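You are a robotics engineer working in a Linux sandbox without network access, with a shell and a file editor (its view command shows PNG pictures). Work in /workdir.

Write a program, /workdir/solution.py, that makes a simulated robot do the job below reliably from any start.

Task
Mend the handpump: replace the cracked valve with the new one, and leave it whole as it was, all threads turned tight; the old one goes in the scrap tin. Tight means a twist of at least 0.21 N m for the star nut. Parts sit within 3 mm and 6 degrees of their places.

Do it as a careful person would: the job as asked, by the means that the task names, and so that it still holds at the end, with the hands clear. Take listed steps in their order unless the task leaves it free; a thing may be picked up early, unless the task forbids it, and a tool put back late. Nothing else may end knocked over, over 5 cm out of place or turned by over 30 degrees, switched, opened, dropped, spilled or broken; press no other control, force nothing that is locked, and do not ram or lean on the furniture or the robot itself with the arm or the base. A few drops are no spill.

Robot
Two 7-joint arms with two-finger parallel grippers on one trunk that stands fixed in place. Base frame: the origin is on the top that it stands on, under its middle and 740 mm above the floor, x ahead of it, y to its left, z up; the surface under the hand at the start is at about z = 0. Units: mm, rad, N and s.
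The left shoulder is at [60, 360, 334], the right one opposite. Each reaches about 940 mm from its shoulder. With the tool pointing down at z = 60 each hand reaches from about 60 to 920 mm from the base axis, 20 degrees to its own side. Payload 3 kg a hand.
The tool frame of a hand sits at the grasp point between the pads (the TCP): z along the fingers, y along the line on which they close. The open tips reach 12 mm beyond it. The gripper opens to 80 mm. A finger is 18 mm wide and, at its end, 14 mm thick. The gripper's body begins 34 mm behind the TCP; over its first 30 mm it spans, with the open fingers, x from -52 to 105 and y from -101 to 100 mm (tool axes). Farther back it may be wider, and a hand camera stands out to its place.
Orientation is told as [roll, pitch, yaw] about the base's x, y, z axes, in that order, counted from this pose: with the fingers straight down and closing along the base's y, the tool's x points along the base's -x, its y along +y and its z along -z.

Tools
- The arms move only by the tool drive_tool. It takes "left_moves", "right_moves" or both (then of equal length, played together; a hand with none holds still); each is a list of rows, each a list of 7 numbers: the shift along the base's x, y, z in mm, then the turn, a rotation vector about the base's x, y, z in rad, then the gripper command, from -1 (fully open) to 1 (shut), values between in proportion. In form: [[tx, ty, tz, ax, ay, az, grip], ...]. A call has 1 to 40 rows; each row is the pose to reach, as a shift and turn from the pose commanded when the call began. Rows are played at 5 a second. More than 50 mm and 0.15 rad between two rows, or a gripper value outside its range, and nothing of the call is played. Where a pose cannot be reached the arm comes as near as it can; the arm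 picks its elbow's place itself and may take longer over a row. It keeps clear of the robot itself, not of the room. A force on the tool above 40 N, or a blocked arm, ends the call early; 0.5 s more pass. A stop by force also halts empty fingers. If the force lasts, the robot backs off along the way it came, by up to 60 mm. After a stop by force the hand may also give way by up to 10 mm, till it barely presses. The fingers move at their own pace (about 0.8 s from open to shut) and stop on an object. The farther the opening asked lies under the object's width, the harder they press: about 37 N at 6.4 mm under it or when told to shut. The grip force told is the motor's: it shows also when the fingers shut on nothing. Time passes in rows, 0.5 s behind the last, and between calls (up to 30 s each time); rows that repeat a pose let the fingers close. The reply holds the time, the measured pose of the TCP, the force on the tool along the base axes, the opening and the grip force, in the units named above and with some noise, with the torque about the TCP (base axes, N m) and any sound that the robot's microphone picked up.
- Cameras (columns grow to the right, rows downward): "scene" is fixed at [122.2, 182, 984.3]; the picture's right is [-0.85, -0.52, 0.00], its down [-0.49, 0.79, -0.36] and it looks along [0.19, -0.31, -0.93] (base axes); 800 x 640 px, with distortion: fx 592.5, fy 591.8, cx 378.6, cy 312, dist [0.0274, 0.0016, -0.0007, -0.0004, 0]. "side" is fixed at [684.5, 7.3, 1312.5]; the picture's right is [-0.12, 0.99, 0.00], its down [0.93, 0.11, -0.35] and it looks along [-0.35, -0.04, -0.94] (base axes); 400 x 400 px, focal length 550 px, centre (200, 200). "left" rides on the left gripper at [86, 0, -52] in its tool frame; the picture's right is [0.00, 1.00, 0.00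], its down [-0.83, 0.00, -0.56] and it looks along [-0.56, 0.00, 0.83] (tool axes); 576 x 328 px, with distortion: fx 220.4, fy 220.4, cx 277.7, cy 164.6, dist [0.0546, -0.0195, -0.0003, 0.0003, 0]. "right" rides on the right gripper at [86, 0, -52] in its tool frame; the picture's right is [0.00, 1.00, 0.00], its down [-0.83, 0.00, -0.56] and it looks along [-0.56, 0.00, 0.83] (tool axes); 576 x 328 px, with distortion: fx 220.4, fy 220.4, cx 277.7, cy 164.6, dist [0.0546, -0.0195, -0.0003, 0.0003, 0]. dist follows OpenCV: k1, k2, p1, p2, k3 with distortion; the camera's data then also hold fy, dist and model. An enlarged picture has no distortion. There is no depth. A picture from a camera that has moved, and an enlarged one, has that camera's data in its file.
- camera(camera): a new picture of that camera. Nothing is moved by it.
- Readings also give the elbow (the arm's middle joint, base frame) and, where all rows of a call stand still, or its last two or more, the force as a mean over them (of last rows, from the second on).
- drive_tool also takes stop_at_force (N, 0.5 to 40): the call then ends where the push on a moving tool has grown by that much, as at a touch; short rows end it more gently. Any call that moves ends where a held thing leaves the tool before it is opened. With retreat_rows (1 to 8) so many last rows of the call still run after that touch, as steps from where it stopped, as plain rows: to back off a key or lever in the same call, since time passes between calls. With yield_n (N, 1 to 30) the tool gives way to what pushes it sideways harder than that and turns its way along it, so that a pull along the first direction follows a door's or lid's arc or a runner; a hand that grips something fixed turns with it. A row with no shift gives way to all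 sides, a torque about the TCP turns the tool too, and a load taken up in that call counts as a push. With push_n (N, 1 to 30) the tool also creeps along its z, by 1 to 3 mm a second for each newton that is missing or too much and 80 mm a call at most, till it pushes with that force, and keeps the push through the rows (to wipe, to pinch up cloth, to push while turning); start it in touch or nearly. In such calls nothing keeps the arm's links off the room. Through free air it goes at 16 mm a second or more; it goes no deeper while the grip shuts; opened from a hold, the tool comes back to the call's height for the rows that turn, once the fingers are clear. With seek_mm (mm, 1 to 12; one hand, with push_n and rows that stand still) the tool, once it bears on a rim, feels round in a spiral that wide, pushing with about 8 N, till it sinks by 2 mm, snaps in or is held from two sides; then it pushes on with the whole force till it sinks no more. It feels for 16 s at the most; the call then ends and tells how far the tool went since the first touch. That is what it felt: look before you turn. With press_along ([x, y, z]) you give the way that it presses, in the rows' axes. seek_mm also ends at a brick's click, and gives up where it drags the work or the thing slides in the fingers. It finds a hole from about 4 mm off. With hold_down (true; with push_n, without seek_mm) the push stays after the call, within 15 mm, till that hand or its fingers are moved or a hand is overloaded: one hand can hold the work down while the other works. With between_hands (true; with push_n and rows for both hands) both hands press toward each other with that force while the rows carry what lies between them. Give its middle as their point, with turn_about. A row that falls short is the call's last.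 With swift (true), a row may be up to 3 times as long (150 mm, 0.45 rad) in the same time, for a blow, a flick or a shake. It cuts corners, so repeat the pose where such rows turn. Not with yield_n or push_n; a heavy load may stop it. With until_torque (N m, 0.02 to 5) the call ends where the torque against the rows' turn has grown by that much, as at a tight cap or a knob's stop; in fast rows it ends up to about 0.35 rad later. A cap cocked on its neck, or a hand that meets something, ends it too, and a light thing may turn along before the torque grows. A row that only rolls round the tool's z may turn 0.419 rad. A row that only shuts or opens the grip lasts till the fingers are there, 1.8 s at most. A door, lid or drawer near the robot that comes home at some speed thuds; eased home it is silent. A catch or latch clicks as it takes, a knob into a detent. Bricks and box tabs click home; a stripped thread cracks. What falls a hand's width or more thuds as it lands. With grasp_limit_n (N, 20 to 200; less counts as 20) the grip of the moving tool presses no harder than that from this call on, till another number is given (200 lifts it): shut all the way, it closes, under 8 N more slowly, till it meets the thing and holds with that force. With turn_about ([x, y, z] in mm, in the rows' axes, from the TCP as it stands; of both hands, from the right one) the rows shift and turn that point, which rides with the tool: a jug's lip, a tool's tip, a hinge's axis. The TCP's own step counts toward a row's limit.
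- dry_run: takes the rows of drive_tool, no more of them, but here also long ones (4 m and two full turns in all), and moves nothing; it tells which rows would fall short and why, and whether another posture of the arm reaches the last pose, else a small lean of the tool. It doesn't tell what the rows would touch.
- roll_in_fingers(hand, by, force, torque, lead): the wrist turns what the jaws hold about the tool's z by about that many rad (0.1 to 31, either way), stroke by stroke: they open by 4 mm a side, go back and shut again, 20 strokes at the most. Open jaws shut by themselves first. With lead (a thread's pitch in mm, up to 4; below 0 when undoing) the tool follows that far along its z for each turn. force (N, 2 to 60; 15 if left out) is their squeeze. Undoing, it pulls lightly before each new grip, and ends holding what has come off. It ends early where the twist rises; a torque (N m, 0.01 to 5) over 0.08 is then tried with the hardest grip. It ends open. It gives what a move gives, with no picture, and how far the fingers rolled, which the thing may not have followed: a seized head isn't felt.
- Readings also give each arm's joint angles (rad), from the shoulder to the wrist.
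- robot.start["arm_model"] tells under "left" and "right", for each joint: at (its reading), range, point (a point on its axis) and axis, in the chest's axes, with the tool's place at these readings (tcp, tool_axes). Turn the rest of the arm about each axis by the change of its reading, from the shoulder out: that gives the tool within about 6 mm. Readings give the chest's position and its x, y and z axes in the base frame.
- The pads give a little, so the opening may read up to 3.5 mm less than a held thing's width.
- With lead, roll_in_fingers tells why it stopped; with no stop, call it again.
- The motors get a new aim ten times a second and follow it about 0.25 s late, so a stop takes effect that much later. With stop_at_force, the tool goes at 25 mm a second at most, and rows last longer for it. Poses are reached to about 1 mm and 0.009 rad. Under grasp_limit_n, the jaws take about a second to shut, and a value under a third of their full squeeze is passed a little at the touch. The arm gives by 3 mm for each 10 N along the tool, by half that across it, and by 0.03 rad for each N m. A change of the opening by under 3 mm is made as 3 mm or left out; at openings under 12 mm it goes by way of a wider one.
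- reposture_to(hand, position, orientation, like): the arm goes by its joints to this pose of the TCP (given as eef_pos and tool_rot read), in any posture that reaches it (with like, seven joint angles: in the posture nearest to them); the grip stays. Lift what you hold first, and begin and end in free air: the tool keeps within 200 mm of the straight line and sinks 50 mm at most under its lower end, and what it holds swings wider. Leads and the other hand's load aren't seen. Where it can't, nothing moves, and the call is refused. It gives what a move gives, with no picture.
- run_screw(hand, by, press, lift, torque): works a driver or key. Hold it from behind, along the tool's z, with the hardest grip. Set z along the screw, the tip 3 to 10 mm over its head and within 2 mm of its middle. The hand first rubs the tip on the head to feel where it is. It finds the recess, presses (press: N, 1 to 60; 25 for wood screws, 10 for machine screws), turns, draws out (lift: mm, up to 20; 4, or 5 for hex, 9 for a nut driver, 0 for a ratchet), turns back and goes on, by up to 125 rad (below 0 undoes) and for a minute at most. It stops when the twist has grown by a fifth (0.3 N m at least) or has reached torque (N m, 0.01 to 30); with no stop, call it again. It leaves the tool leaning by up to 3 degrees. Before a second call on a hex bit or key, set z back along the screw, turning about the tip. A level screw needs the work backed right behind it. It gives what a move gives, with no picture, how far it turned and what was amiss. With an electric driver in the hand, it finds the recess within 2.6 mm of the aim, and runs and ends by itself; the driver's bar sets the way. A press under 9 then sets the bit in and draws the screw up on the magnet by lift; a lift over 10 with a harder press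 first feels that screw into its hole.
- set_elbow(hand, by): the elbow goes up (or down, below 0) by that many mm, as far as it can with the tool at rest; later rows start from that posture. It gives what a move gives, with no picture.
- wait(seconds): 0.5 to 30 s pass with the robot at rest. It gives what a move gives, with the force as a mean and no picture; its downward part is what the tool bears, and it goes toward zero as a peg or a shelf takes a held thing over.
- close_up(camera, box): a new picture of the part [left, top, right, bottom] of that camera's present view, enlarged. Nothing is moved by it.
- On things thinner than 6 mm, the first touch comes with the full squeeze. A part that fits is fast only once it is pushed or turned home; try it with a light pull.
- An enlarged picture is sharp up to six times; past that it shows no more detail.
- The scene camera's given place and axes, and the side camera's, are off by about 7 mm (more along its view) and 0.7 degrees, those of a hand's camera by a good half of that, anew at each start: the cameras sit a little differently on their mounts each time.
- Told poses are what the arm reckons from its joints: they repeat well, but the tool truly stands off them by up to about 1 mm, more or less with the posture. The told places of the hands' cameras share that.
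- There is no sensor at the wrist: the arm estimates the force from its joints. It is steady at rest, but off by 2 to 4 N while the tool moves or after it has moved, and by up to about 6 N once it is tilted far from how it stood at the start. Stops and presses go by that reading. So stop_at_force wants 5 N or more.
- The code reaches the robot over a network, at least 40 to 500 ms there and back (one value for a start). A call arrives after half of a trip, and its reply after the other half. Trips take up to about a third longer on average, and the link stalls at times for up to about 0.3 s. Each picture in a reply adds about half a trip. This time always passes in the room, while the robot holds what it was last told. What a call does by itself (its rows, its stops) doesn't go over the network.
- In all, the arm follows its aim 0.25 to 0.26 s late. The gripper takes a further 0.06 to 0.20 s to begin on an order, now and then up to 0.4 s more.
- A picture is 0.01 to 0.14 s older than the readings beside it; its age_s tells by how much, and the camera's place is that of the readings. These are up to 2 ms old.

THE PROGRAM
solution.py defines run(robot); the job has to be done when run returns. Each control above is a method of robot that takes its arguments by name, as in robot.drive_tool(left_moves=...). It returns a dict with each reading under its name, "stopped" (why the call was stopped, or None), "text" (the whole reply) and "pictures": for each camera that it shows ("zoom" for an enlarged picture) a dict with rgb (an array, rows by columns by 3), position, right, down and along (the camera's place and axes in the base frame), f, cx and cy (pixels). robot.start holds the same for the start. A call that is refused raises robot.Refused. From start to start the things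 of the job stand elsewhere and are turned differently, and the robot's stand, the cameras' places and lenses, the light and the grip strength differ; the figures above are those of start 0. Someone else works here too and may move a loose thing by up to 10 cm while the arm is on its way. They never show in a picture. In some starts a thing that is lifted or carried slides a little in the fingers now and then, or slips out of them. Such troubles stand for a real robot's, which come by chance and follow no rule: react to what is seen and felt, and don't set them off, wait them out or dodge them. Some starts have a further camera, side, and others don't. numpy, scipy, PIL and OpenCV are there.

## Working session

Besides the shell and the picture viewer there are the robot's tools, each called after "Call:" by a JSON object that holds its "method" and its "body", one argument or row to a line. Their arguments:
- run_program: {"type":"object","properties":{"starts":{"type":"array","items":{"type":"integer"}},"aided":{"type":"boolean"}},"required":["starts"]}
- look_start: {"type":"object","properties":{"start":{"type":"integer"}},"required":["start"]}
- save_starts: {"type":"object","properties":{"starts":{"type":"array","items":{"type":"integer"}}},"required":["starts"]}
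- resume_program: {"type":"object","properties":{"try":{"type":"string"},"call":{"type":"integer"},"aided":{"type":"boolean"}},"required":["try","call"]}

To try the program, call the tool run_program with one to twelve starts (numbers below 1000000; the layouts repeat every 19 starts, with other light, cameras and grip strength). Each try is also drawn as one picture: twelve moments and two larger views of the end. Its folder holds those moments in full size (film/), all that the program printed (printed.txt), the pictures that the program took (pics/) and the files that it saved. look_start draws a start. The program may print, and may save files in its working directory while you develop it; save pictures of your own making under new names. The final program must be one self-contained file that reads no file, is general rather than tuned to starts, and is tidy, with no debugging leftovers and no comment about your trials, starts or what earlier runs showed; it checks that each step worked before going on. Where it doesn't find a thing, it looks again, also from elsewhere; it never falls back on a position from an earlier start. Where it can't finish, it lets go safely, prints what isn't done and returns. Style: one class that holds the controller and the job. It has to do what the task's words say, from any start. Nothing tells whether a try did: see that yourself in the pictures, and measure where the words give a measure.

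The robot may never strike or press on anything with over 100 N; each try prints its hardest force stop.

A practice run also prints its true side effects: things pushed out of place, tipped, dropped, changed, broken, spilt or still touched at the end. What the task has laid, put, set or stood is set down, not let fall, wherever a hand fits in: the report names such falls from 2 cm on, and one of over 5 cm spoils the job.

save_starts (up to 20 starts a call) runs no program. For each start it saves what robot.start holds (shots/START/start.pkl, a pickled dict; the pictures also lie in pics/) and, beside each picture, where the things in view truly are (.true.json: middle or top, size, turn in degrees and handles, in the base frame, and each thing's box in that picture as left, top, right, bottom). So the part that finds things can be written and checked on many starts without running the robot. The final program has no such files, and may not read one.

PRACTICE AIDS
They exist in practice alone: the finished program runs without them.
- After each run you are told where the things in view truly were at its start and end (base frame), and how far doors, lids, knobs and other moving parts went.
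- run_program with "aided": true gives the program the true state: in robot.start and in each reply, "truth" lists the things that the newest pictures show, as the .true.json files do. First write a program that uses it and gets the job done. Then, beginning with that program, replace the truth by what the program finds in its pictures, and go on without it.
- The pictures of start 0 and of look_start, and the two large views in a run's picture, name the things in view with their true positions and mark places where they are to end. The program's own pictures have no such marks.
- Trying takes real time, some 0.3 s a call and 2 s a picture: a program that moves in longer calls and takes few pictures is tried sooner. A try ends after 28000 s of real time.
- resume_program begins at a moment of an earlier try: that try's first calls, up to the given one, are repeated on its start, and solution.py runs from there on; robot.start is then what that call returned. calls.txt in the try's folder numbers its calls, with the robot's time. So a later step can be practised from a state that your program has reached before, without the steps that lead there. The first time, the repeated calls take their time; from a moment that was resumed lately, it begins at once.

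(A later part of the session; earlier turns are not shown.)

```bash
cd /workdir; cat > dev/v1.py <<'E'
import pickle
import cv2
import numpy as np
from scipy.spatial.transform import Rotation

rad = np.radians
SIDE = {"left": 1, "right": -1}
DOWN = np.diag([-1.0, 1.0, -1.0])
UP = np.array([0.0, 0.0, 1.0, 0.0, 0.0])
NUT_TILT = rad(25)
PITCH = 1.25
STROKE = rad(60)


class Trouble(Exception):
    pass


def turn(yaw, tilt=0.0):
    return Rotation.from_euler("yz", [-tilt, yaw]).as_matrix()


def axes(pose):
    return turn(pose[3], pose[4]) @ DOWN


def pose_at(point, yaw, tilt, held=(0, 0, 0)):
    return np.array([*(np.asarray(point, float) - turn(yaw, tilt) @ DOWN @ np.asarray(held, float)), yaw, tilt])


def wrap(a):
    return (a + np.pi) % (2 * np.pi) - np.pi


def shell(lo, hi, step=11.0):
    g = [np.linspace(a, b, max(2, int(np.ceil((b - a) / step)) + 1)) for a, b in zip(lo, hi)]
    p = np.stack(np.meshgrid(*g, indexing="ij"), -1).reshape(-1, 3)
    return p[(np.isclose(p, lo) | np.isclose(p, hi)).any(1)]


def ring(radius, z, n=24):
    a = np.arange(n) * 2 * np.pi / n
    return np.stack([radius * np.cos(a), radius * np.sin(a), np.full(n, float(z))], 1)


HAND = np.vstack([
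    shell((-21, -102, -60), (21, 102, -34), 14), shell((-32, -102, -100), (32, 102, -70), 22),
    shell((-52, -18, -82), (-28, 18, -46), 18), shell((72, -14, -86), (92, 14, -51), 18),
    shell((92, -14, -86), (107, 14, -66), 18), shell((-48, -128, -155), (15, -45, -108), 25),
    *[ring(46, z, 16) for z in (-106, -140, -180, -220)]])


def fingers(gap):
    one = np.vstack([shell((-9, gap / 2, -8), (9, gap / 2 + 14, 12), 10), shell((-10, gap / 2 + 12, -34), (10, gap / 2 + 27, -22), 15)])
    return np.vstack([one, one * [1, -1, 1]])


def box(centre, half, yaw=0.0, tilt=0.0):
    centre, half, rot = np.asarray(centre, float), np.asarray(half, float), turn(yaw, tilt)

    def distance(p):
        q = np.abs((p - centre) @ rot) - half
        return np.linalg.norm(np.maximum(q, 0), axis=1) + np.minimum(q.max(1), 0)
    return distance


def post(xy, radius, low, high):
    def distance(p):
        q = np.stack([np.hypot(p[:, 0] - xy[0], p[:, 1] - xy[1]) - radius, np.abs(p[:, 2] - (low + high) / 2) - (high - low) / 2], 1)
        return np.linalg.norm(np.maximum(q, 0), axis=1) + np.minimum(q.max(1), 0)
    return distance


def place(at, points):
    return np.asarray(at[:3]) + np.asarray(points, float) @ turn(at[3]).T


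BARREL = np.vstack([shell((-18, -89, 0), (18, 89, 10), 20), ring(46, 0, 12), shell((-87, -12, 62), (-28, 12, 102), 22), ring(29, 60, 10)])


def solids(name, at):
    def b(centre, half, tilt=0.0):
        return box(place(at, centre), half, at[3], tilt)

    def lens(z, half):
        return [b((0, 0, z), (17, 89, half)), b((0, 0, z), (33, 55, half)), post(at, 46, at[2] + z - half, at[2] + z + half)]
    if name == "base":
        return [b((-9, 0, 3), (64, 61, 4)), post(at, 36, 0, 50), b((55, 0, 23), (27, 10, 10)), *lens(46, 8),
                *[post(place(at, (0, y, 0)), 5, 50, 77) for y in (-72, 72)]]
    if name == "barrel":
        return [*lens(5, 5), post(at, 29, at[2], at[2] + 135), b((-57, 0, 83), (30, 13, 20)), b((36, 0, 118), (10, 10, 17))]
    if name == "tin":
        return [b((0, y, 15), (65, 3, 15)) for y in (-48, 48)] + [b((x, 0, 15), (3, 50, 15)) for x in (-63, 63)]
    if name == "leaflet":
        return [b((67 + 18, 0, 132 - 9), (20, 212, 150), -rad(27))]
    if name.endswith("valve"):
        return [post(at, 32, at[2], at[2] + 5), post(at, 11, at[2], at[2] + 21)]
    return [post(at, 16, at[2], at[2] + 16)]


ROBOT = [post((0, 0), 50, 0, 1000), box((10, 0, 110), (75, 30, 25))] + [
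    s for y in (-360, 360) for s in (box((19, y, 30), (113, 95, 30)), post((60, y), 72, 0, 420))]


class Job:
    def __init__(self, robot):
        self.robot = robot
        self.now = robot.start
        self.where = {}
        self.load = {h: np.zeros((0, 3)) for h in SIDE}
        self.aim, self.nominal, self.opening, self.adrift = {}, {}, {}, {}
        for h in SIDE:
            self.nominal[h] = np.array([0, 0, 0, -SIDE[h] * -0.0, 0])
            self.opening[h] = self.gap(h)
            self.sync(h)
        self.rec = []

    def log(self, h, tag):
        r = self.now
        extra = [l for l in r["text"].split("\n") if not l.startswith(("left", "right", "chest", "time"))]
        print("%6.1f" % r["time"], h, tag, r[h + "_eef_pos"], r[h + "_tool_rot"], "F", r[h + "_wrist_force"], "T", r[h + "_wrist_torque"], "gap", r[h + "_finger_gap"], r[h + "_finger_force"], "J", np.round(r[h + "_joint angles"], 1).tolist(), r["stopped"] or "", extra or "")

    def gap(self, h):
        return self.now[h + "_finger_gap"]

    def force(self, h):
        return np.array(self.now[h + "_wrist_force"])

    def tool(self, h):
        return np.array(self.now[h + "_eef_pos"]), Rotation.from_euler("xyz", self.now[h + "_tool_rot"]).as_matrix() @ DOWN

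    def sync(self, h):
        p, rot = self.aim[h] = self.tool(h)
        old = self.nominal[h][3]
        yaw = old + wrap(np.arctan2(-rot[0, 1], rot[1, 1]) - old)
        self.nominal[h] = np.array([*p, yaw, np.arctan2(-rot[2, 0], -rot[2, 2])])
        self.adrift[h] = False

    def rows(self, h, steps):
        p, rot = self.aim[h]
        return [[*map(float, pose[:3] - p), *map(float, Rotation.from_matrix(axes(pose) @ rot.T).as_rotvec()),
                 float(np.clip(1 - gap / 40, -1, 1))] for pose, gap in steps]

    def play(self, h, steps, **options):
        while steps:
            n = 1
            while n < min(40, len(steps)) and abs(steps[n][0][3] - self.nominal[h][3]) < 2.6:
                n += 1
            part, steps = steps[:n], steps[n:]
            self.now = self.robot.drive_tool(**{h + "_moves": self.rows(h, part)}, **options)
            pose, self.opening[h] = part[-1]
            if self.now["stopped"]:
                self.log(h, "STOP")
                self.sync(h)
                self.adrift[h] = True
                return False
            self.aim[h], self.nominal[h] = (pose[:3].copy(), axes(pose)), pose.copy()
        return True

    @staticmethod
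    def line(a, b, step=40.0, swing=0.135):
        n = int(np.ceil(max(np.linalg.norm(b[:3] - a[:3]) / step, np.hypot(*(b[3:] - a[3:])) / swing, 1e-6)))
        return [a + (b - a) * k / n for k in range(1, n + 1)]

    def move(self, h, *goals, gap=None, step=40.0, rest=0, **options):
        poses, a = [], self.nominal[h]
        for b in goals:
            poses += self.line(a, b, step)
            a = b
        gap = self.opening[h] if gap is None else gap
        return self.play(h, [(p, gap) for p in poses + [a] * rest], **options)

    def grip(self, h, gap, **options):
        self.play(h, [(self.nominal[h], gap)] * 2, **options)
        return self.gap(h)

    def world(self, skip=()):
        return ROBOT + [s for name, at in self.where.items() if name not in skip for s in solids(name, at)]

    def clearance(self, poses, gap, world, load=()):
        cloud = np.vstack([HAND, fingers(gap), np.reshape(load, (-1, 3))])
        p = np.vstack([pose[:3] + cloud @ axes(pose).T for pose in poses])
        mid, radius = (p.max(0) + p.min(0)) / 2, np.linalg.norm(np.ptp(p, axis=0)) / 2
        return min([99.0] + [s(p).min() for s in world if s(mid[None])[0] < radius + 40])

    def strain(self, h, pose):
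        reach = pose[:3] - 207 * axes(pose)[:, 2] - [60, 360 * SIDE[h], 334]
        d = np.linalg.norm(reach)
        twist = abs(pose[3] - np.arctan2(reach[1], reach[0]) + SIDE[h] * 0.785)
        if not 225 < d < 800 or twist > 2.5:
            return np.inf
        return max(0, 340 - d) / 30 + max(0, d - 600) / 100 + max(0, twist - 1.2) * 2 + 0.2 * twist + 3 * abs(pose[4])

    def reachable(self, h, poses):
        text = self.robot.dry_run(**{h + "_moves": self.rows(h, [(p, self.opening[h]) for p in poses])})["text"]
        if "every row is in reach" not in text:
            print("  dry:", np.round(poses[-1], 2), text[:200])
        return "every row is in reach" in text

    def route(self, h, goal, gap, then=(), skip=()):
        start, world, load = self.nominal[h], self.world(skip), self.load[h]
        need = min(18, self.clearance([start], gap, world, load) - 1.5, self.clearance([goal], gap, world, load) - 1.5)
        top, tries = max(start[2], goal[2]), 0
        options = [[goal]]
        for z in [top] + [z for z in (130, 180, 240, 300, 360) if z > top + 20]:
            a, b = start + UP * (z - start[2]), goal + UP * (z - goal[2])
            options.append([a, b, goal])
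            for x in (280, 360):
                mid = (a + b) / 2
                mid[0] = x
                options.append([a, mid, b, goal])
                options.append([a, np.array([x, *b[1:]]), b, goal])
        for way in options:
            path, a = [], start
            for b in way:
                path += self.line(a, b, 25, 0.2)
                a = b
            if all(self.clearance(path[i:i + 4], gap, world, load) >= need for i in range(0, len(path), 4)):
                coarse, a = [], start
                for b in way:
                    coarse += self.line(a, b, 400, 1.5)
                    a = b
                if self.reachable(h, coarse + list(then)):
                    return way
                tries += 1
                if tries >= 3:
                    break
        return None

    def travel(self, h, goal, gap=None, way=None, skip=()):
        gap = self.opening[h] if gap is None else gap
        if self.adrift[h]:
            self.sync(h)
        way = way or self.route(h, goal, max(gap, self.gap(h)), skip=skip)
        if way is None:
            raise Trouble("no clear way")
        if not self.move(h, *way, gap=gap):
            raise Trouble("stopped on the way")
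        off = np.linalg.norm(self.tool(h)[0] - goal[:3])
        self.log(h, "travel %d off %.1f" % (len(way), off))
        if off > 1.3:
            self.sync(h)
            self.move(h, goal)

    def rest(self, h):
        goal = np.array([370, 500 * SIDE[h], 330, -SIDE[h] * rad(60), 0])
        if np.linalg.norm(self.nominal[h] - goal) > 5:
            self.travel(h, goal, gap=80)

    def use(self, h):
        self.rest("left" if h == "right" else "right")

    # ---- development: pictures and truth
    def snap(self, cam, tag, point=None, radius=None):
        if point is None:
            r = self.robot.camera(camera=cam)
            pic = r["pictures"][cam]
        else:
            p, rot = self.tool(cam)
            c = rot.T @ (np.asarray(point[:3]) - p) - [86, 0, -52]
            depth = c @ [-0.563, 0, 0.826]
            u, v, s = 277.7 + 220.4 * c[1] / depth, 164.6 + 220.4 * (c @ [-0.826, 0, -0.563]) / depth, 220.4 * radius / depth
            s = min(max(s, 28), 160)
            u, v = np.clip(u, s * 1.756, 576 - s * 1.756), np.clip(v, s, 328 - s)
            r = self.robot.close_up(camera=cam, box=[int(u - s * 1.756), int(v - s), int(u + s * 1.756), int(v + s)])
            pic = r["pictures"]["zoom"]
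        self.rec.append(dict(tag=tag, cam=cam, pic=pic, truth=r.get("truth"), point=point, time=self.now["time"], where={k: v.copy() for k, v in self.where.items()},
                             tool=self.tool(cam) if cam in SIDE else None, gap=self.gap(cam) if cam in SIDE else None))
        return r.get("truth") or []

    def true_place(self, truth, name, near=None):
        kind = {"left nut": "star nut", "right nut": "star nut", "old valve": "cracked valve", "barrel": "pump barrel", "tin": "pump scrap"}.get(name, name)
        found = [t for t in truth if t["name"] == kind]
        if not found:
            return None
        t = min(found, key=lambda t: 0 if near is None else np.hypot(*(np.array(t.get("centre", t.get("top"))[:2]) - near[:2])))
        c, yaw = np.array(t.get("centre", t.get("top")), float), rad(t["yaw"] + 90)
        if name == "tin":
            return np.array([c[0], c[1], 0, rad(t["yaw"])])
        at = np.array([c[0], c[1], t["foot_top_z"][0], wrap(yaw)])
        if name == "barrel":
            at[:3] = place(at, (19.7, 0, 0))
        if name == "leaflet":
            at[:3] = place(at, (-96.5, 0, 0))
        print("   truth", name, at.round(2), "tilt", t.get("tilt"))
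        return at

    def survey(self):
        for h in SIDE:
            a = self.nominal[h].copy()
            a[2] = max(a[2], 345)
            self.move(h, a, np.array([380, 300 * SIDE[h], 345, -SIDE[h] * np.pi / 2, 0]))
        truth = self.robot.start["truth"]
        for cam in ("left", "right", "scene", "side"):
            truth = self.snap(cam, "survey") + truth
        for name in ("tin", "new valve", "leaflet", "barrel"):
            self.where[name] = self.true_place(truth, name)
        nuts = [self.true_place(truth, h + " nut", np.array([330, 500 * SIDE[h]])) for h in SIDE]
        self.where["base"] = np.array([*(nuts[0] + nuts[1])[:2] / 2, 0, 0])
        self.where["left nut"], self.where["right nut"] = nuts
        self.stud = {h: self.where[h + " nut"][:2].copy() for h in SIDE}

    def swing(self, h):
        out = self.where["base"][3] - SIDE[h] * np.pi / 2
        ends = sorted([out - SIDE[h] * rad(45), out + SIDE[h] * rad(15)])
        return ends

    NUT_HOLD = np.array([0, 0, 6.0])

    def arc(self, point, a, b, gap, step=0.36):
        n = int(np.ceil(abs(b - a) / step))
        return [(pose_at(point, a + (b - a) * k / n, NUT_TILT, self.NUT_HOLD), gap) for k in range(1, n + 1)]

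    def stroke(self, h, point, a, b, squeeze):
        at = lambda yaw: pose_at(point, yaw, NUT_TILT, self.NUT_HOLD)
        return [(at(b), 38)] + self.arc(point, b, a, 38) + [(at(a), 38), (at(a), squeeze)] + self.arc(point, a, b, squeeze) + [(at(b), squeeze)]

    def tug(self, h, pose, before=(), **options):
        self.play(h, list(before) + [(pose + 2.8 * UP, 0)] * 3, **options)
        return self.tool(h)[0][2] - pose[2] < 1.7 or self.force(h)[2] < -4.5

    def undo(self, h):
        name = h + " nut"
        self.use(h)
        cw, ccw = self.swing(h)
        c = np.array([*self.stud[h], 76.0])
        mid = (cw + ccw) / 2
        self.travel(h, pose_at(c + [0, 0, 130], mid, rad(10)), gap=60)
        self.snap(h, "nut far"); self.snap(h, "nut far zoom", c, 30)
        self.travel(h, pose_at(c + [0, 0, 45], cw, NUT_TILT, self.NUT_HOLD), gap=46)
        self.snap(h, "nut near zoom", c, 26)
        at = lambda yaw: pose_at(c, yaw, NUT_TILT, self.NUT_HOLD)
        print("clear", [round(self.clearance([at(y)], 38, self.world((name,))), 1) for y in (cw, mid, ccw)], [round(self.clearance([at(y)], 38, solids("leaflet", self.where["leaflet"])), 1) for y in (cw, mid, ccw)])
        self.move(h, at(cw), step=12, rest=1)
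        self.grip(h, 0)
        self.log(h, "grip")
        self.snap(h, "nut gripped", c, 26)
        self.play(h, self.arc(c, cw, ccw, 0, 0.14))
        self.log(h, "first")
        n = 1
        while n < 80:
            steps = [(at(ccw), 0)]
            for _ in range(3 if n < 31 else 1):
                c[2] += PITCH / 6
                n += 1
                steps += self.stroke(h, c, cw, ccw, 0)
            fast = self.tug(h, at(ccw), steps, swift=True)
            self.log(h, "undo %d" % n)
            if self.now["stopped"]:
                raise Trouble("stopped in a stroke")
            if not fast:
                break
        self.turns[h] = n
        self.move(h, at(ccw) + 14 * UP, step=5)
        self.log(h, "off")
        self.snap(h, "nut off", c + [0, 0, 12], 26)
        del self.where[name]
        self.load[h] = (ring(16, -12, 8) @ (turn(0, NUT_TILT) @ DOWN)) + self.NUT_HOLD
        self.park(h, name, [(yaw, NUT_TILT) for yaw in -SIDE[h] * rad([90, 120, 60, 150])], self.NUT_HOLD, 12, 46)

    def park(self, h, name, turns, held, height, gap):
        base, world = self.where["base"], self.world()
        big = name == "barrel"
        options = []
        for x in range(160, 521, 20):
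            for y in range(-60, 541, 20):
                at = np.array([x, y * SIDE[h], 0, base[3]])
                p = place(at, BARREL if big else ring(16, 8, 6))
                if min(s(p).min() for s in world) < 45:
                    continue
                near = min(np.hypot(*(at[:2] - self.where[k][:2])) for k in ("base", "tin", "new valve"))
                if near < (215 if big else 125):
                    continue
                for yaw, tilt in turns:
                    pose = pose_at((*at[:2], height), yaw, tilt, held)
                    options.append((self.strain(h, pose) + np.hypot(*(at[:2] - base[:2])) / 100, at, pose))
        options.sort(key=lambda o: o[0])
        for cost, at, pose in options[:200]:
            if cost < np.inf and self.clearance([pose, pose + 50 * UP], gap, world) > 22:
                way = self.route(h, pose + 25 * UP, self.gap(h), [pose])
                if way:
                    break
        else:
            raise Trouble("no free spot")
        print("park", name, at, cost)
        self.travel(h, pose + 25 * UP, way=way)
        self.true_place(self.snap(h, name + " carried", *(() if big else (at[:3] + [0, 0, 33], 26))), name, at)
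        self.set_down(h, pose, gap)
        self.where[name] = at
        self.move(h, pose + 45 * UP)
        self.true_place(self.snap(h, name + " parked", *(() if big else (at[:3] + [0, 0, 8], 26))), name, at)

    def set_down(self, h, pose, gap, press=2.0):
        self.move(h, pose + 5 * UP, step=10)
        self.log(h, "over")
        self.move(h, pose - press * UP, step=2, rest=1)
        self.log(h, "down by %.1f" % (self.tool(h)[0][2] - pose[2]))
        self.move(h, pose)
        self.grip(h, gap)
        self.log(h, "let go")
        self.load[h] = np.zeros((0, 3))

    def fetch(self, h, name, pose, gap, way=None, radius=26):
        at = self.where[name]
        self.travel(h, pose + 110 * UP, gap=gap, way=way)
        new = self.true_place(self.snap(h, name + " far"), name, at)
        if new is not None:
            pose = pose + [*(new - at)[:3], 0, 0]
            at = self.where[name] = new
        self.travel(h, pose + 45 * UP, gap=gap)
        new = self.true_place(self.snap(h, name + " near", *(() if name == "barrel" else (at[:3] + [0, 0, 8], radius))), name, at)
        if new is not None and np.linalg.norm(new[:2] - at[:2]) > 3:
            print("MOVED")
            self.where[name] = new
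            return self.fetch(h, name, pose + [*(new - at)[:3], 0, 0], gap, radius=radius)
        self.move(h, pose, step=12, rest=1)
        self.grip(h, 0)
        self.log(h, "grip " + name)
        self.true_place(self.snap(h, name + " gripped", *(() if name == "barrel" else (at[:3] + [0, 0, 8], radius))), name, at)
        del self.where[name]
        self.move(h, pose + 3 * UP, step=1.5, rest=2)
        self.log(h, "lift 3")
        self.move(h, pose + 45 * UP, step=7, rest=2)
        self.log(h, "lifted")
        self.true_place(self.snap(h, name + " lifted", *(() if name == "barrel" else (at[:3] + [0, 0, 53], radius))), name, at)
        shape = BARREL if name == "barrel" else ring(32 if "valve" in name else 16, 0, 12)
        self.load[h] = (place(at, shape) - pose[:3]) @ axes(pose)
        return pose

    def best_turns(self, h, point, held, gap, skip, tilts):
        world, out = self.world(skip), []
        for tilt in tilts:
            for yaw in -SIDE[h] * rad(np.arange(-150, 256, 15)):
                pose = pose_at(point, yaw, tilt, held)
                cost = self.strain(h, pose)
                if cost < np.inf:
                    room = self.clearance([pose, pose + 30 * UP], gap, world)
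                    if room > 3:
                        out.append((cost + max(0, 25 - room) / 5, h, pose))
        return sorted(out, key=lambda o: o[0])

    def shift_valve(self, name, target):
        held = np.array([0, 0, 5.0])
        options = []
        for h in SIDE:
            for tilt in rad([0, 12, 25]):
                z = [0, 0, 14.5 + 2.5 * np.sin(tilt) / 0.42]
                a = self.best_turns(h, self.where[name][:3] + z, held, 42, (name,), [tilt])
                b = self.best_turns(h, target + z, held, 34, (name,), [tilt])
                options += [(c + b[0][0], h, pose, b, z) for c, _, pose in a[:4] if b]
        options.sort(key=lambda o: o[0])
        for cost, h, pose, ends, z in options[:14]:
            self.use(h)
            way = self.route(h, pose + 110 * UP, 80, [pose])
            if way:
                break
        else:
            raise Trouble("cannot reach the valve")
        print("valve", name, h, pose.round(2), cost)
        self.fetch(h, name, pose, 42, way, 45)
        for cost, _, end in sorted(ends, key=lambda e: e[0] + 0.4 * abs(e[2][3] - pose[3]))[:8]:
            way = self.route(h, end + 70 * UP, 25, [end])
            if way:
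                break
        else:
            raise Trouble("cannot reach the place")
        self.travel(h, end + 70 * UP, way=way)
        truth = self.snap(h, name + " over")
        self.true_place(truth, name)
        if name == "old valve":
            new = self.true_place(truth, "tin")
            if new is not None:
                end = end + [*(new - self.where["tin"])[:3], 0, 0]
                self.where["tin"] = new
                self.travel(h, end + 70 * UP)
        self.snap(h, name + " carried", end[:3] + [0, 0, 60], 45)
        self.set_down(h, end, 34)
        self.move(h, end + 60 * UP)
        self.where[name] = np.array([*target, 0])
        self.true_place(self.snap(h, name + " placed", target + [0, 0, 8], 60), name)

    def do_up(self, h):
        name = h + " nut"
        self.use(h)
        at = self.where[name]
        cw, ccw = self.swing(h)
        for cost, _, pose in self.best_turns(h, at[:3] + [0, 0, 12], self.NUT_HOLD, 46, (name,), [NUT_TILT])[:8]:
            way = self.route(h, pose + 110 * UP, 80, [pose])
            if way:
                break
        self.fetch(h, name, pose, 46, way)
        c = np.array([*self.stud[h], 83.7])
        at = lambda yaw: pose_at(c, yaw, NUT_TILT, self.NUT_HOLD)
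        self.travel(h, at(ccw) + 25 * UP)
        self.move(h, at(ccw) + 8 * UP, step=8, rest=1)
        self.true_place(self.snap(h, "nut over stud", c + [0, 0, 2], 26), name, c)
        self.load[h] = np.zeros((0, 3))
        for dx, dy in [(2.5, 0), (0, 2.5), (-1.7, 0), (0, -1.7), (1, 0), (0, 0)] if h == "left" else [(0, 0)]:
            off = np.array([dx, dy, 0, 0, 0])
            self.move(h, at(ccw) + 7 * UP, at(ccw) + 7 * UP + off)
            self.move(h, at(ccw) + off - 1.5 * UP, step=2, rest=2)
            self.log(h, "on stud %s %.1f" % ((dx, dy), self.tool(h)[0][2] - at(ccw)[2]))
        for k in range(8):
            steps = [] if k == 0 else self.stroke(h, c, ccw, cw, 0)[:6]
            if steps:
                self.play(h, [(at(cw), 0)] + steps, swift=True)
            self.play(h, [(at(ccw) - 1.5 * UP, 0)] + self.arc(c - [0, 0, 1.5], ccw, cw, 0, 0.14))
            fast = self.tug(h, at(cw))
            self.log(h, "start thread")
            if fast:
                break
        self.move(h, at(cw))
        n = 1
        while n < self.turns[h] - 4:
            steps = []
            for _ in range(min(4, self.turns[h] - 4 - n)):
                c[2] -= PITCH / 6
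                n += 1
                steps += self.stroke(h, c, ccw, cw, 27)
            self.play(h, steps, swift=True)
            self.log(h, "run down %d" % n)
        twists = []
        for k in range(10):
            self.play(h, self.stroke(h, c, ccw, cw, 0)[:6], swift=True)
            yaw = ccw
            while yaw > cw + 0.01:
                new = max(cw, yaw - (0.07 if twists and max(twists[-2:]) > 0.17 else 0.149))
                self.play(h, self.arc(c, yaw, new, 0))
                yaw = new
                twists.append(-float(self.tool(h)[1][:, 2] @ self.now[h + "_wrist_torque"]) / np.cos(NUT_TILT))
                if len(twists) > 2 and np.mean(twists[-3:]) > 0.4:
                    break
            else:
                continue
            break
        print("twists", k, np.round(twists, 2))
        self.grip(h, 46)
        self.move(h, self.nominal[h] + 45 * UP)
        self.where[name] = np.array([*self.stud[h], 64, 0])
        self.true_place(self.snap(h, "nut done", c, 26), name, c)

    def run(self):
        self.turns = {}
        self.survey()
        for h in ("right", "left"):
            self.undo(h)
        base = self.where["base"]
        h = "right"
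        self.use(h)
        seat = self.fetch(h, "barrel", pose_at((*base[:2], 176), base[3], 0), 80)
        self.where["old valve"] = np.array([*base[:2], 50, 0])
        self.park(h, "barrel", [(base[3], 0)], (0, 0, 0), 122, 80)
        self.snap("scene", "open")
        self.shift_valve("old valve", self.where["tin"][:3] + [0, 0, 2])
        self.snap("scene", "empty")
        self.shift_valve("new valve", np.array([*base[:2], 50]))
        self.use(h)
        at = self.where["barrel"]
        self.fetch(h, "barrel", pose_at((*at[:2], 122), at[3], 0), 80)
        self.travel(h, seat + 45 * UP)
        self.move(h, seat + 27 * UP, step=10, rest=1)
        self.true_place(self.snap(h, "barrel over"), "barrel")
        self.set_down(h, seat, 80)
        self.where["barrel"] = np.array([*base[:2], 54, base[3]])
        self.move(h, seat + 45 * UP)
        self.true_place(self.snap(h, "barrel placed"), "barrel")
        for h in ("right", "left"):
            self.do_up(h)
        self.rest("left")
        self.snap("scene", "end")


def run(robot):
    job = Job(robot)
    try:
        job.run()
    except Trouble as e:
        print("TROUBLE", e)
    finally:
        pickle.dump(job.rec, open("rec.pkl", "wb"))
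E
cat > dev/fake.py <<'E'
# crude kinematic stand-in, to catch coding errors before a real try
import pickle,json,numpy as np,sys,time
from scipy.spatial.transform import Rotation as R
class Fake:
    class Refused(Exception): pass
    def __init__(s,n):
        s.start=pickle.load(open(f'/workdir/shots/{n}/start.pkl','rb'))
        s.tr=json.load(open(f'/workdir/shots/{n}/pics/000_scene.true.json'))['things']
        s.start['truth']=s.tr; s.st={k:v for k,v in s.start.items() if k not in('pictures',)}; s.st['text']=''; s.n=0
    def drive_tool(s,**kw):
        for h in('left','right'):
            rows=kw.get(h+'_moves')
            if not rows: continue
            assert 1<=len(rows)<=40
            a=np.array([[0]*7]+rows); k=3 if kw.get('swift') else 1
            assert np.linalg.norm(np.diff(a[:,:3],axis=0),axis=1).max()<=50*k
            r=R.from_rotvec(a[:,3:6]); assert (r[1:]*r[:-1].inv()).magnitude().max()<=0.15*k,(r[1:]*r[:-1].inv()).magnitude().max()
            s.st[h+'_eef_pos']=(np.array(s.st[h+'_eef_pos'])+a[-1,:3]).round(2).tolist()
            s.st[h+'_tool_rot']=(r[-1]*R.from_euler('xyz',s.st[h+'_tool_rot'])).as_euler('xyz').round(4).tolist()
            s.st[h+'_finger_gap']=max(25,40*(1-a[-1,6])); s.st['time']+=0.2*len(rows)+0.7
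        return dict(s.st)
    def dry_run(s,**kw): s.n+=1; return {'text':'every row is in reach'}
    def camera(s,camera): return {'pictures':s.start['pictures'],'truth':s.tr if s.st['time']<20 else []}
    def close_up(s,camera,box): return {'pictures':{'zoom':s.start['pictures'][camera]},'truth':[]}
E
cd dev; python3 - <<'E' 2>&1 | cut -c1-150 | grep -v "let go\|down by\|over \|lift\|stud\|run down"
import fake,v1,time
t=time.process_time(); f=fake.Fake(5); v1.run(f); print(time.process_time()-t,f.st['time'],f.n)
E
rm -f rec.pkl
```

```text
   truth new valve [284.   216.     0.     1.13] tilt 0
   truth leaflet [ 4.8163e+02 -1.0695e+02  0.0000e+00 -5.0000e-02] tilt 0
   truth barrel [327.7   0.   54.    0. ] tilt 0
   truth left nut [328.  72.  64.   0.] tilt 0
   truth right nut [328. -72.  64.   0.] tilt 0
   8.5 left travel 1 off 0.0 [370.0, 500.0, 330.0] [0.0, 0.0, -1.0472] F [0.1, 0.0, 0.0] T [-0.02, 0.03, 0.02] gap 80.0 0.1 J [0.1, 0.0, 0.1, 1.9, -0.
  10.6 right travel 1 off 0.0 [328.0, -72.0, 206.0] [-0.0, -0.1745, 1.8326] F [0.0, 0.0, 0.0] T [-0.02, 0.0, 0.01] gap 60.0 0.0 J [0.1, 0.2, 0.1, 1.9,
  12.3 right travel 1 off 0.0 [327.34, -74.45, 126.44] [-0.0, -0.4363, 1.309] F [0.0, 0.0, 0.0] T [-0.02, 0.0, 0.01] gap 46.0 0.0 J [0.1, 0.2, 0.1, 1.
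clear [np.float64(2.8), np.float64(2.8), np.float64(2.8)] [99.0, np.float64(88.8), np.float64(89.1)]
  15.1 right grip [327.34, -74.45, 81.44] [-0.0, -0.4363, 1.309] F [0.0, 0.0, 0.0] T [-0.02, 0.0, 0.01] gap 25 0.0 J [0.1, 0.2, 0.1, 1.9, -0.0, 1.1, 0
  17.4 right first [329.79, -73.79, 81.44] [-0.0, -0.4363, 2.3562] F [0.0, 0.0, 0.0] T [-0.02, 0.0, 0.01] gap 25 0.0 J [0.1, 0.2, 0.1, 1.9, -0.0, 1.1,
  24.9 right undo 4 [329.79, -73.79, 84.86] [0.0, -0.4363, 2.3562] F [0.0, 0.0, 0.0] T [-0.02, 0.0, 0.01] gap 25 0.0 J [0.1, 0.2, 0.1, 1.9, -0.0, 1.1,
  26.2 right off [329.79, -73.79, 96.06] [0.0, -0.4363, 2.3562] F [0.0, 0.0, 0.0] T [-0.02, 0.0, 0.01] gap 25 0.0 J [0.1, 0.2, 0.1, 1.9, -0.0, 1.1, 0.
park right nut [ 380. -340.    0.    0.] 4.948773147648102
  29.1 right travel 3 off 0.0 [380.0, -342.53, 42.44] [-0.0, -0.4363, 1.5708] F [0.0, 0.0, 0.0] T [-0.02, 0.0, 0.01] gap 25 0.0 J [0.1, 0.2, 0.1, 1.9,
  37.3 right travel 1 off 0.0 [370.0, -499.99, 330.0] [0.0, 0.0, 1.0472] F [0.0, 0.0, 0.0] T [-0.02, 0.0, 0.01] gap 80.0 0.0 J [0.1, 0.2, 0.1, 1.9, -0
  40.4 left travel 1 off 0.0 [328.0, 72.0, 206.0] [0.0, -0.1745, -1.8326] F [0.1, 0.0, 0.0] T [-0.02, 0.03, 0.02] gap 60.0 0.1 J [0.1, 0.0, 0.1, 1.9, 
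  42.1 left travel 1 off 0.0 [329.79, 73.79, 126.44] [0.0, -0.4363, -2.3562] F [0.1, 0.0, 0.0] T [-0.02, 0.03, 0.02] gap 46.0 0.1 J [0.1, 0.0, 0.1, 1.
clear [np.float64(2.8), np.float64(2.8), np.float64(2.8)] [99.0, 99.0, 99.0]
  44.9 left grip [329.79, 73.79, 81.44] [0.0, -0.4363, -2.3562] F [0.1, 0.0, 0.0] T [-0.02, 0.03, 0.02] gap 25 0.1 J [0.1, 0.0, 0.1, 1.9, -0.0, 1.2, 0
  47.2 left first [327.34, 74.45, 81.44] [-0.0, -0.4363, -1.309] F [0.1, 0.0, 0.0] T [-0.02, 0.03, 0.02] gap 25 0.1 J [0.1, 0.0, 0.1, 1.9, -0.0, 1.2, 
  54.7 left undo 4 [327.34, 74.45, 84.86] [0.0, -0.4363, -1.309] F [0.1, 0.0, 0.0] T [-0.02, 0.03, 0.02] gap 25 0.1 J [0.1, 0.0, 0.1, 1.9, -0.0, 1.2, 
  56.0 left off [327.34, 74.45, 96.06] [0.0, -0.4363, -1.309] F [0.1, 0.0, 0.0] T [-0.02, 0.03, 0.02] gap 25 0.1 J [0.1, 0.0, 0.1, 1.9, -0.0, 1.2, 0.2
park left nut [400. 120.   0.   0.] 2.7824949504736973
  58.1 left travel 3 off 0.0 [400.0, 122.54, 42.44] [-0.0, -0.4363, -1.5708] F [0.1, 0.0, 0.0] T [-0.02, 0.03, 0.02] gap 25 0.1 J [0.1, 0.0, 0.1, 1.9,
  67.1 left travel 1 off 0.0 [370.0, 500.0, 330.0] [-0.0, 0.0, -1.0472] F [0.1, 0.0, 0.0] T [-0.02, 0.03, 0.02] gap 80.0 0.1 J [0.1, 0.0, 0.1, 1.9, -0
  70.4 right travel 1 off 0.0 [328.0, 0.01, 286.0] [0.0, 0.0, 0.0] F [0.0, 0.0, 0.0] T [-0.02, 0.0, 0.01] gap 80.0 0.0 J [0.1, 0.2, 0.1, 1.9, -0.0, 1.
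  71.5 right travel 1 off 0.0 [328.0, 0.01, 221.0] [0.0, 0.0, 0.0] F [0.0, 0.0, 0.0] T [-0.02, 0.0, 0.01] gap 80.0 0.0 J [0.1, 0.2, 0.1, 1.9, -0.0, 1.
  74.3 right grip barrel [328.0, 0.01, 176.0] [0.0, 0.0, 0.0] F [0.0, 0.0, 0.0] T [-0.02, 0.0, 0.01] gap 25 0.0 J [0.1, 0.2, 0.1, 1.9, -0.0, 1.1, 0.2]
park barrel [ 460. -460.    0.    0.] 4.893649469434639
  81.8 right travel 3 off 0.0 [460.0, -459.99, 147.0] [0.0, 0.0, 0.0] F [0.0, 0.0, 0.0] T [-0.02, 0.0, 0.01] gap 25 0.0 J [0.1, 0.2, 0.1, 1.9, -0.0, 1
valve old valve right [328.     0.    69.5    1.83   0.  ] 6.440098132240292
  91.2 right travel 1 off 0.0 [328.0, 0.01, 179.5] [0.0, 0.0, 1.8326] F [0.0, 0.0, 0.0] T [-0.02, 0.0, 0.01] gap 42.0 0.0 J [0.1, 0.2, 0.1, 1.9, -0.0,
  92.3 right travel 1 off 0.0 [328.0, 0.01, 114.5] [0.0, 0.0, 1.8326] F [0.0, 0.0, 0.0] T [-0.02, 0.0, 0.01] gap 42.0 0.0 J [0.1, 0.2, 0.1, 1.9, -0.0,
  95.1 right grip old valve [328.0, 0.01, 69.5] [0.0, 0.0, 1.8326] F [0.0, 0.0, 0.0] T [-0.02, 0.0, 0.01] gap 25 0.0 J [0.1, 0.2, 0.1, 1.9, -0.0, 1.1,
 101.0 right travel 3 off 0.0 [379.0, -168.99, 91.5] [0.0, 0.0, 1.309] F [0.0, 0.0, 0.0] T [-0.02, 0.0, 0.01] gap 25 0.0 J [0.1, 0.2, 0.1, 1.9, -0.0, 
valve new valve right [284.   216.    19.5    2.09   0.  ] 4.618268695876396
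 111.2 right travel 3 off 0.0 [284.0, 216.01, 129.5] [0.0, 0.0, 2.0944] F [0.0, 0.0, 0.0] T [-0.02, 0.0, 0.01] gap 42.0 0.0 J [0.1, 0.2, 0.1, 1.9, -0.
 112.3 right travel 1 off 0.0 [284.0, 216.01, 64.5] [0.0, 0.0, 2.0944] F [0.0, 0.0, 0.0] T [-0.02, 0.0, 0.01] gap 42.0 0.0 J [0.1, 0.2, 0.1, 1.9, -0.0
 115.1 right grip new valve [284.0, 216.01, 19.5] [0.0, 0.0, 2.0944] F [0.0, 0.0, 0.0] T [-0.02, 0.0, 0.01] gap 25 0.0 J [0.1, 0.2, 0.1, 1.9, -0.0, 1.
 121.4 right travel 3 off 0.0 [328.0, 0.01, 139.5] [0.0, 0.0, 2.0944] F [0.0, 0.0, 0.0] T [-0.02, 0.0, 0.01] gap 25 0.0 J [0.1, 0.2, 0.1, 1.9, -0.0, 1
 132.2 right travel 1 off 0.0 [460.0, -459.99, 232.0] [0.0, 0.0, 0.0] F [0.0, 0.0, 0.0] T [-0.02, 0.0, 0.01] gap 80.0 0.0 J [0.1, 0.2, 0.1, 1.9, -0.0,
 133.3 right travel 1 off 0.0 [460.0, -459.99, 167.0] [0.0, 0.0, 0.0] F [0.0, 0.0, 0.0] T [-0.02, 0.0, 0.01] gap 80.0 0.0 J [0.1, 0.2, 0.1, 1.9, -0.0,
 136.1 right grip barrel [460.0, -459.99, 122.0] [0.0, 0.0, 0.0] F [0.0, 0.0, 0.0] T [-0.02, 0.0, 0.01] gap 25 0.0 J [0.1, 0.2, 0.1, 1.9, -0.0, 1.1, 0
 143.6 right travel 3 off 0.0 [328.0, 0.01, 221.0] [0.0, 0.0, 0.0] F [0.0, 0.0, 0.0] T [-0.02, 0.0, 0.01] gap 25 0.0 J [0.1, 0.2, 0.1, 1.9, -0.0, 1.1,
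 155.1 right travel 3 off 0.0 [380.0, -342.53, 127.44] [-0.0, -0.4363, 1.5708] F [0.0, 0.0, 0.0] T [-0.02, 0.0, 0.01] gap 46.0 0.0 J [0.1, 0.2, 0.1, 1
 156.2 right travel 1 off 0.0 [380.0, -342.53, 62.44] [-0.0, -0.4363, 1.5708] F [0.0, 0.0, 0.0] T [-0.02, 0.0, 0.01] gap 46.0 0.0 J [0.1, 0.2, 0.1, 1.
 159.0 right grip right nut [380.0, -342.53, 17.44] [-0.0, -0.4363, 1.5708] F [0.0, 0.0, 0.0] T [-0.02, 0.0, 0.01] gap 25 0.0 J [0.1, 0.2, 0.1, 1.9, -
 164.9 right travel 1 off 0.0 [329.79, -73.79, 114.14] [0.0, -0.4363, 2.3562] F [0.0, 0.0, 0.0] T [-0.02, 0.0, 0.01] gap 25 0.0 J [0.1, 0.2, 0.1, 1.9,
 173.4 right start thread [327.34, -74.45, 91.94] [-0.0, -0.4363, 1.309] F [0.0, 0.0, 0.0] T [-0.02, 0.0, 0.01] gap 25 0.0 J [0.1, 0.2, 0.1, 1.9, -0.0
 179.3 right start thread [327.34, -74.45, 91.94] [-0.0, -0.4363, 1.309] F [0.0, 0.0, 0.0] T [-0.02, 0.0, 0.01] gap 25 0.0 J [0.1, 0.2, 0.1, 1.9, -0.0
 185.2 right start thread [327.34, -74.45, 91.94] [-0.0, -0.4363, 1.309] F [0.0, 0.0, 0.0] T [-0.02, 0.0, 0.01] gap 25 0.0 J [0.1, 0.2, 0.1, 1.9, -0.0
 191.1 right start thread [327.34, -74.45, 91.94] [-0.0, -0.4363, 1.309] F [0.0, 0.0, 0.0] T [-0.02, 0.0, 0.01] gap 25 0.0 J [0.1, 0.2, 0.1, 1.9, -0.0
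 197.0 right start thread [327.34, -74.45, 91.94] [-0.0, -0.4363, 1.309] F [0.0, 0.0, 0.0] T [-0.02, 0.0, 0.01] gap 25 0.0 J [0.1, 0.2, 0.1, 1.9, -0.0
 202.9 right start thread [327.34, -74.45, 91.94] [-0.0, -0.4363, 1.309] F [0.0, 0.0, 0.0] T [-0.02, 0.0, 0.01] gap 25 0.0 J [0.1, 0.2, 0.1, 1.9, -0.0
 208.8 right start thread [327.34, -74.45, 91.94] [-0.0, -0.4363, 1.309] F [0.0, 0.0, 0.0] T [-0.02, 0.0, 0.01] gap 25 0.0 J [0.1, 0.2, 0.1, 1.9, -0.0
 214.7 right start thread [327.34, -74.45, 91.94] [-0.0, -0.4363, 1.309] F [0.0, 0.0, 0.0] T [-0.02, 0.0, 0.01] gap 25 0.0 J [0.1, 0.2, 0.1, 1.9, -0.0
twists 9 [0.   0.01 0.01 0.01 0.01 0.01 0.01 0.   0.01 0.01 0.01 0.01 0.01 0.01
 0.   0.01 0.01 0.01 0.01 0.01 0.01 0.   0.01 0.01 0.01 0.01 0.01 0.01
 0.   0.01 0.01 0.01 0.01 0.01 0.01 0.   0.01 0.01 0.01 0.01 0.01 0.01
 0.   0.01 0.01 0.01 0.01 0.01 0.01 0.   0.01 0.01 0.01 0.01 0.01 0.01
 0.   0.01 0.01 0.01 0.01 0.01 0.01 0.   0.01 0.01 0.01 0.01 0.01 0.01]
 302.9 right travel 1 off 0.0 [370.0, -500.0, 330.0] [0.0, 0.0, 1.0472] F [0.0, 0.0, 0.0] T [-0.02, 0.0, 0.01] gap 80.0 0.0 J [0.1, 0.2, 0.1, 1.9, -0.
 305.8 left travel 1 off 0.0 [400.0, 122.54, 127.44] [0.0, -0.4363, -1.5708] F [0.1, 0.0, 0.0] T [-0.02, 0.03, 0.02] gap 46.0 0.1 J [0.1, 0.0, 0.1, 1.
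 306.9 left travel 1 off 0.0 [400.0, 122.54, 62.44] [0.0, -0.4363, -1.5708] F [0.1, 0.0, 0.0] T [-0.02, 0.03, 0.02] gap 46.0 0.1 J [0.1, 0.0, 0.1, 1.9
 309.7 left grip left nut [400.0, 122.54, 17.44] [0.0, -0.4363, -1.5708] F [0.1, 0.0, 0.0] T [-0.02, 0.03, 0.02] gap 25 0.1 J [0.1, 0.0, 0.1, 1.9, -0.
 315.4 left travel 3 off 0.0 [327.34, 74.45, 114.14] [0.0, -0.4363, -1.309] F [0.1, 0.0, 0.0] T [-0.02, 0.03, 0.02] gap 25 0.1 J [0.1, 0.0, 0.1, 1.9, 
 339.9 left start thread [329.79, 73.79, 91.94] [0.0, -0.4363, -2.3562] F [0.1, 0.0, 0.0] T [-0.02, 0.03, 0.02] gap 25 0.1 J [0.1, 0.0, 0.1, 1.9, -0.0
 345.8 left start thread [329.79, 73.79, 91.94] [0.0, -0.4363, -2.3562] F [0.1, 0.0, 0.0] T [-0.02, 0.03, 0.02] gap 25 0.1 J [0.1, 0.0, 0.1, 1.9, -0.0
 351.7 left start thread [329.79, 73.79, 91.94] [0.0, -0.4363, -2.3562] F [0.1, 0.0, 0.0] T [-0.02, 0.03, 0.02] gap 25 0.1 J [0.1, 0.0, 0.1, 1.9, -0.0
 357.6 left start thread [329.79, 73.79, 91.94] [0.0, -0.4363, -2.3562] F [0.1, 0.0, 0.0] T [-0.02, 0.03, 0.02] gap 25 0.1 J [0.1, 0.0, 0.1, 1.9, -0.0
 363.5 left start thread [329.79, 73.79, 91.94] [0.0, -0.4363, -2.3562] F [0.1, 0.0, 0.0] T [-0.02, 0.03, 0.02] gap 25 0.1 J [0.1, 0.0, 0.1, 1.9, -0.0
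 369.4 left start thread [329.79, 73.79, 91.94] [0.0, -0.4363, -2.3562] F [0.1, 0.0, 0.0] T [-0.02, 0.03, 0.02] gap 25 0.1 J [0.1, 0.0, 0.1, 1.9, -0.0
 375.3 left start thread [329.79, 73.79, 91.94] [0.0, -0.4363, -2.3562] F [0.1, 0.0, 0.0] T [-0.02, 0.03, 0.02] gap 25 0.1 J [0.1, 0.0, 0.1, 1.9, -0.0
 381.2 left start thread [329.79, 73.79, 91.94] [0.0, -0.4363, -2.3562] F [0.1, 0.0, 0.0] T [-0.02, 0.03, 0.02] gap 25 0.1 J [0.1, 0.0, 0.1, 1.9, -0.0
twists 9 [0.03 0.03 0.03 0.03 0.03 0.03 0.02 0.03 0.03 0.03 0.03 0.03 0.03 0.02
 0.03 0.03 0.03 0.03 0.03 0.03 0.02 0.03 0.03 0.03 0.03 0.03 0.03 0.02
 0.03 0.03 0.03 0.03 0.03 0.03 0.02 0.03 0.03 0.03 0.03 0.03 0.03 0.02
 0.03 0.03 0.03 0.03 0.03 0.03 0.02 0.03 0.03 0.03 0.03 0.03 0.03 0.02
 0.03 0.03 0.03 0.03 0.03 0.03 0.02 0.03 0.03 0.03 0.03 0.03 0.03 0.02]
 469.4 left travel 1 off 0.1 [370.09, 499.9, 330.0] [-0.0, 0.0, -1.0472] F [0.1, 0.0, 0.0] T [-0.02, 0.03, 0.02] gap 80.0 0.1 J [0.1, 0.0, 0.1, 1.9, -
2.503800784 469.3999999999981 29
```

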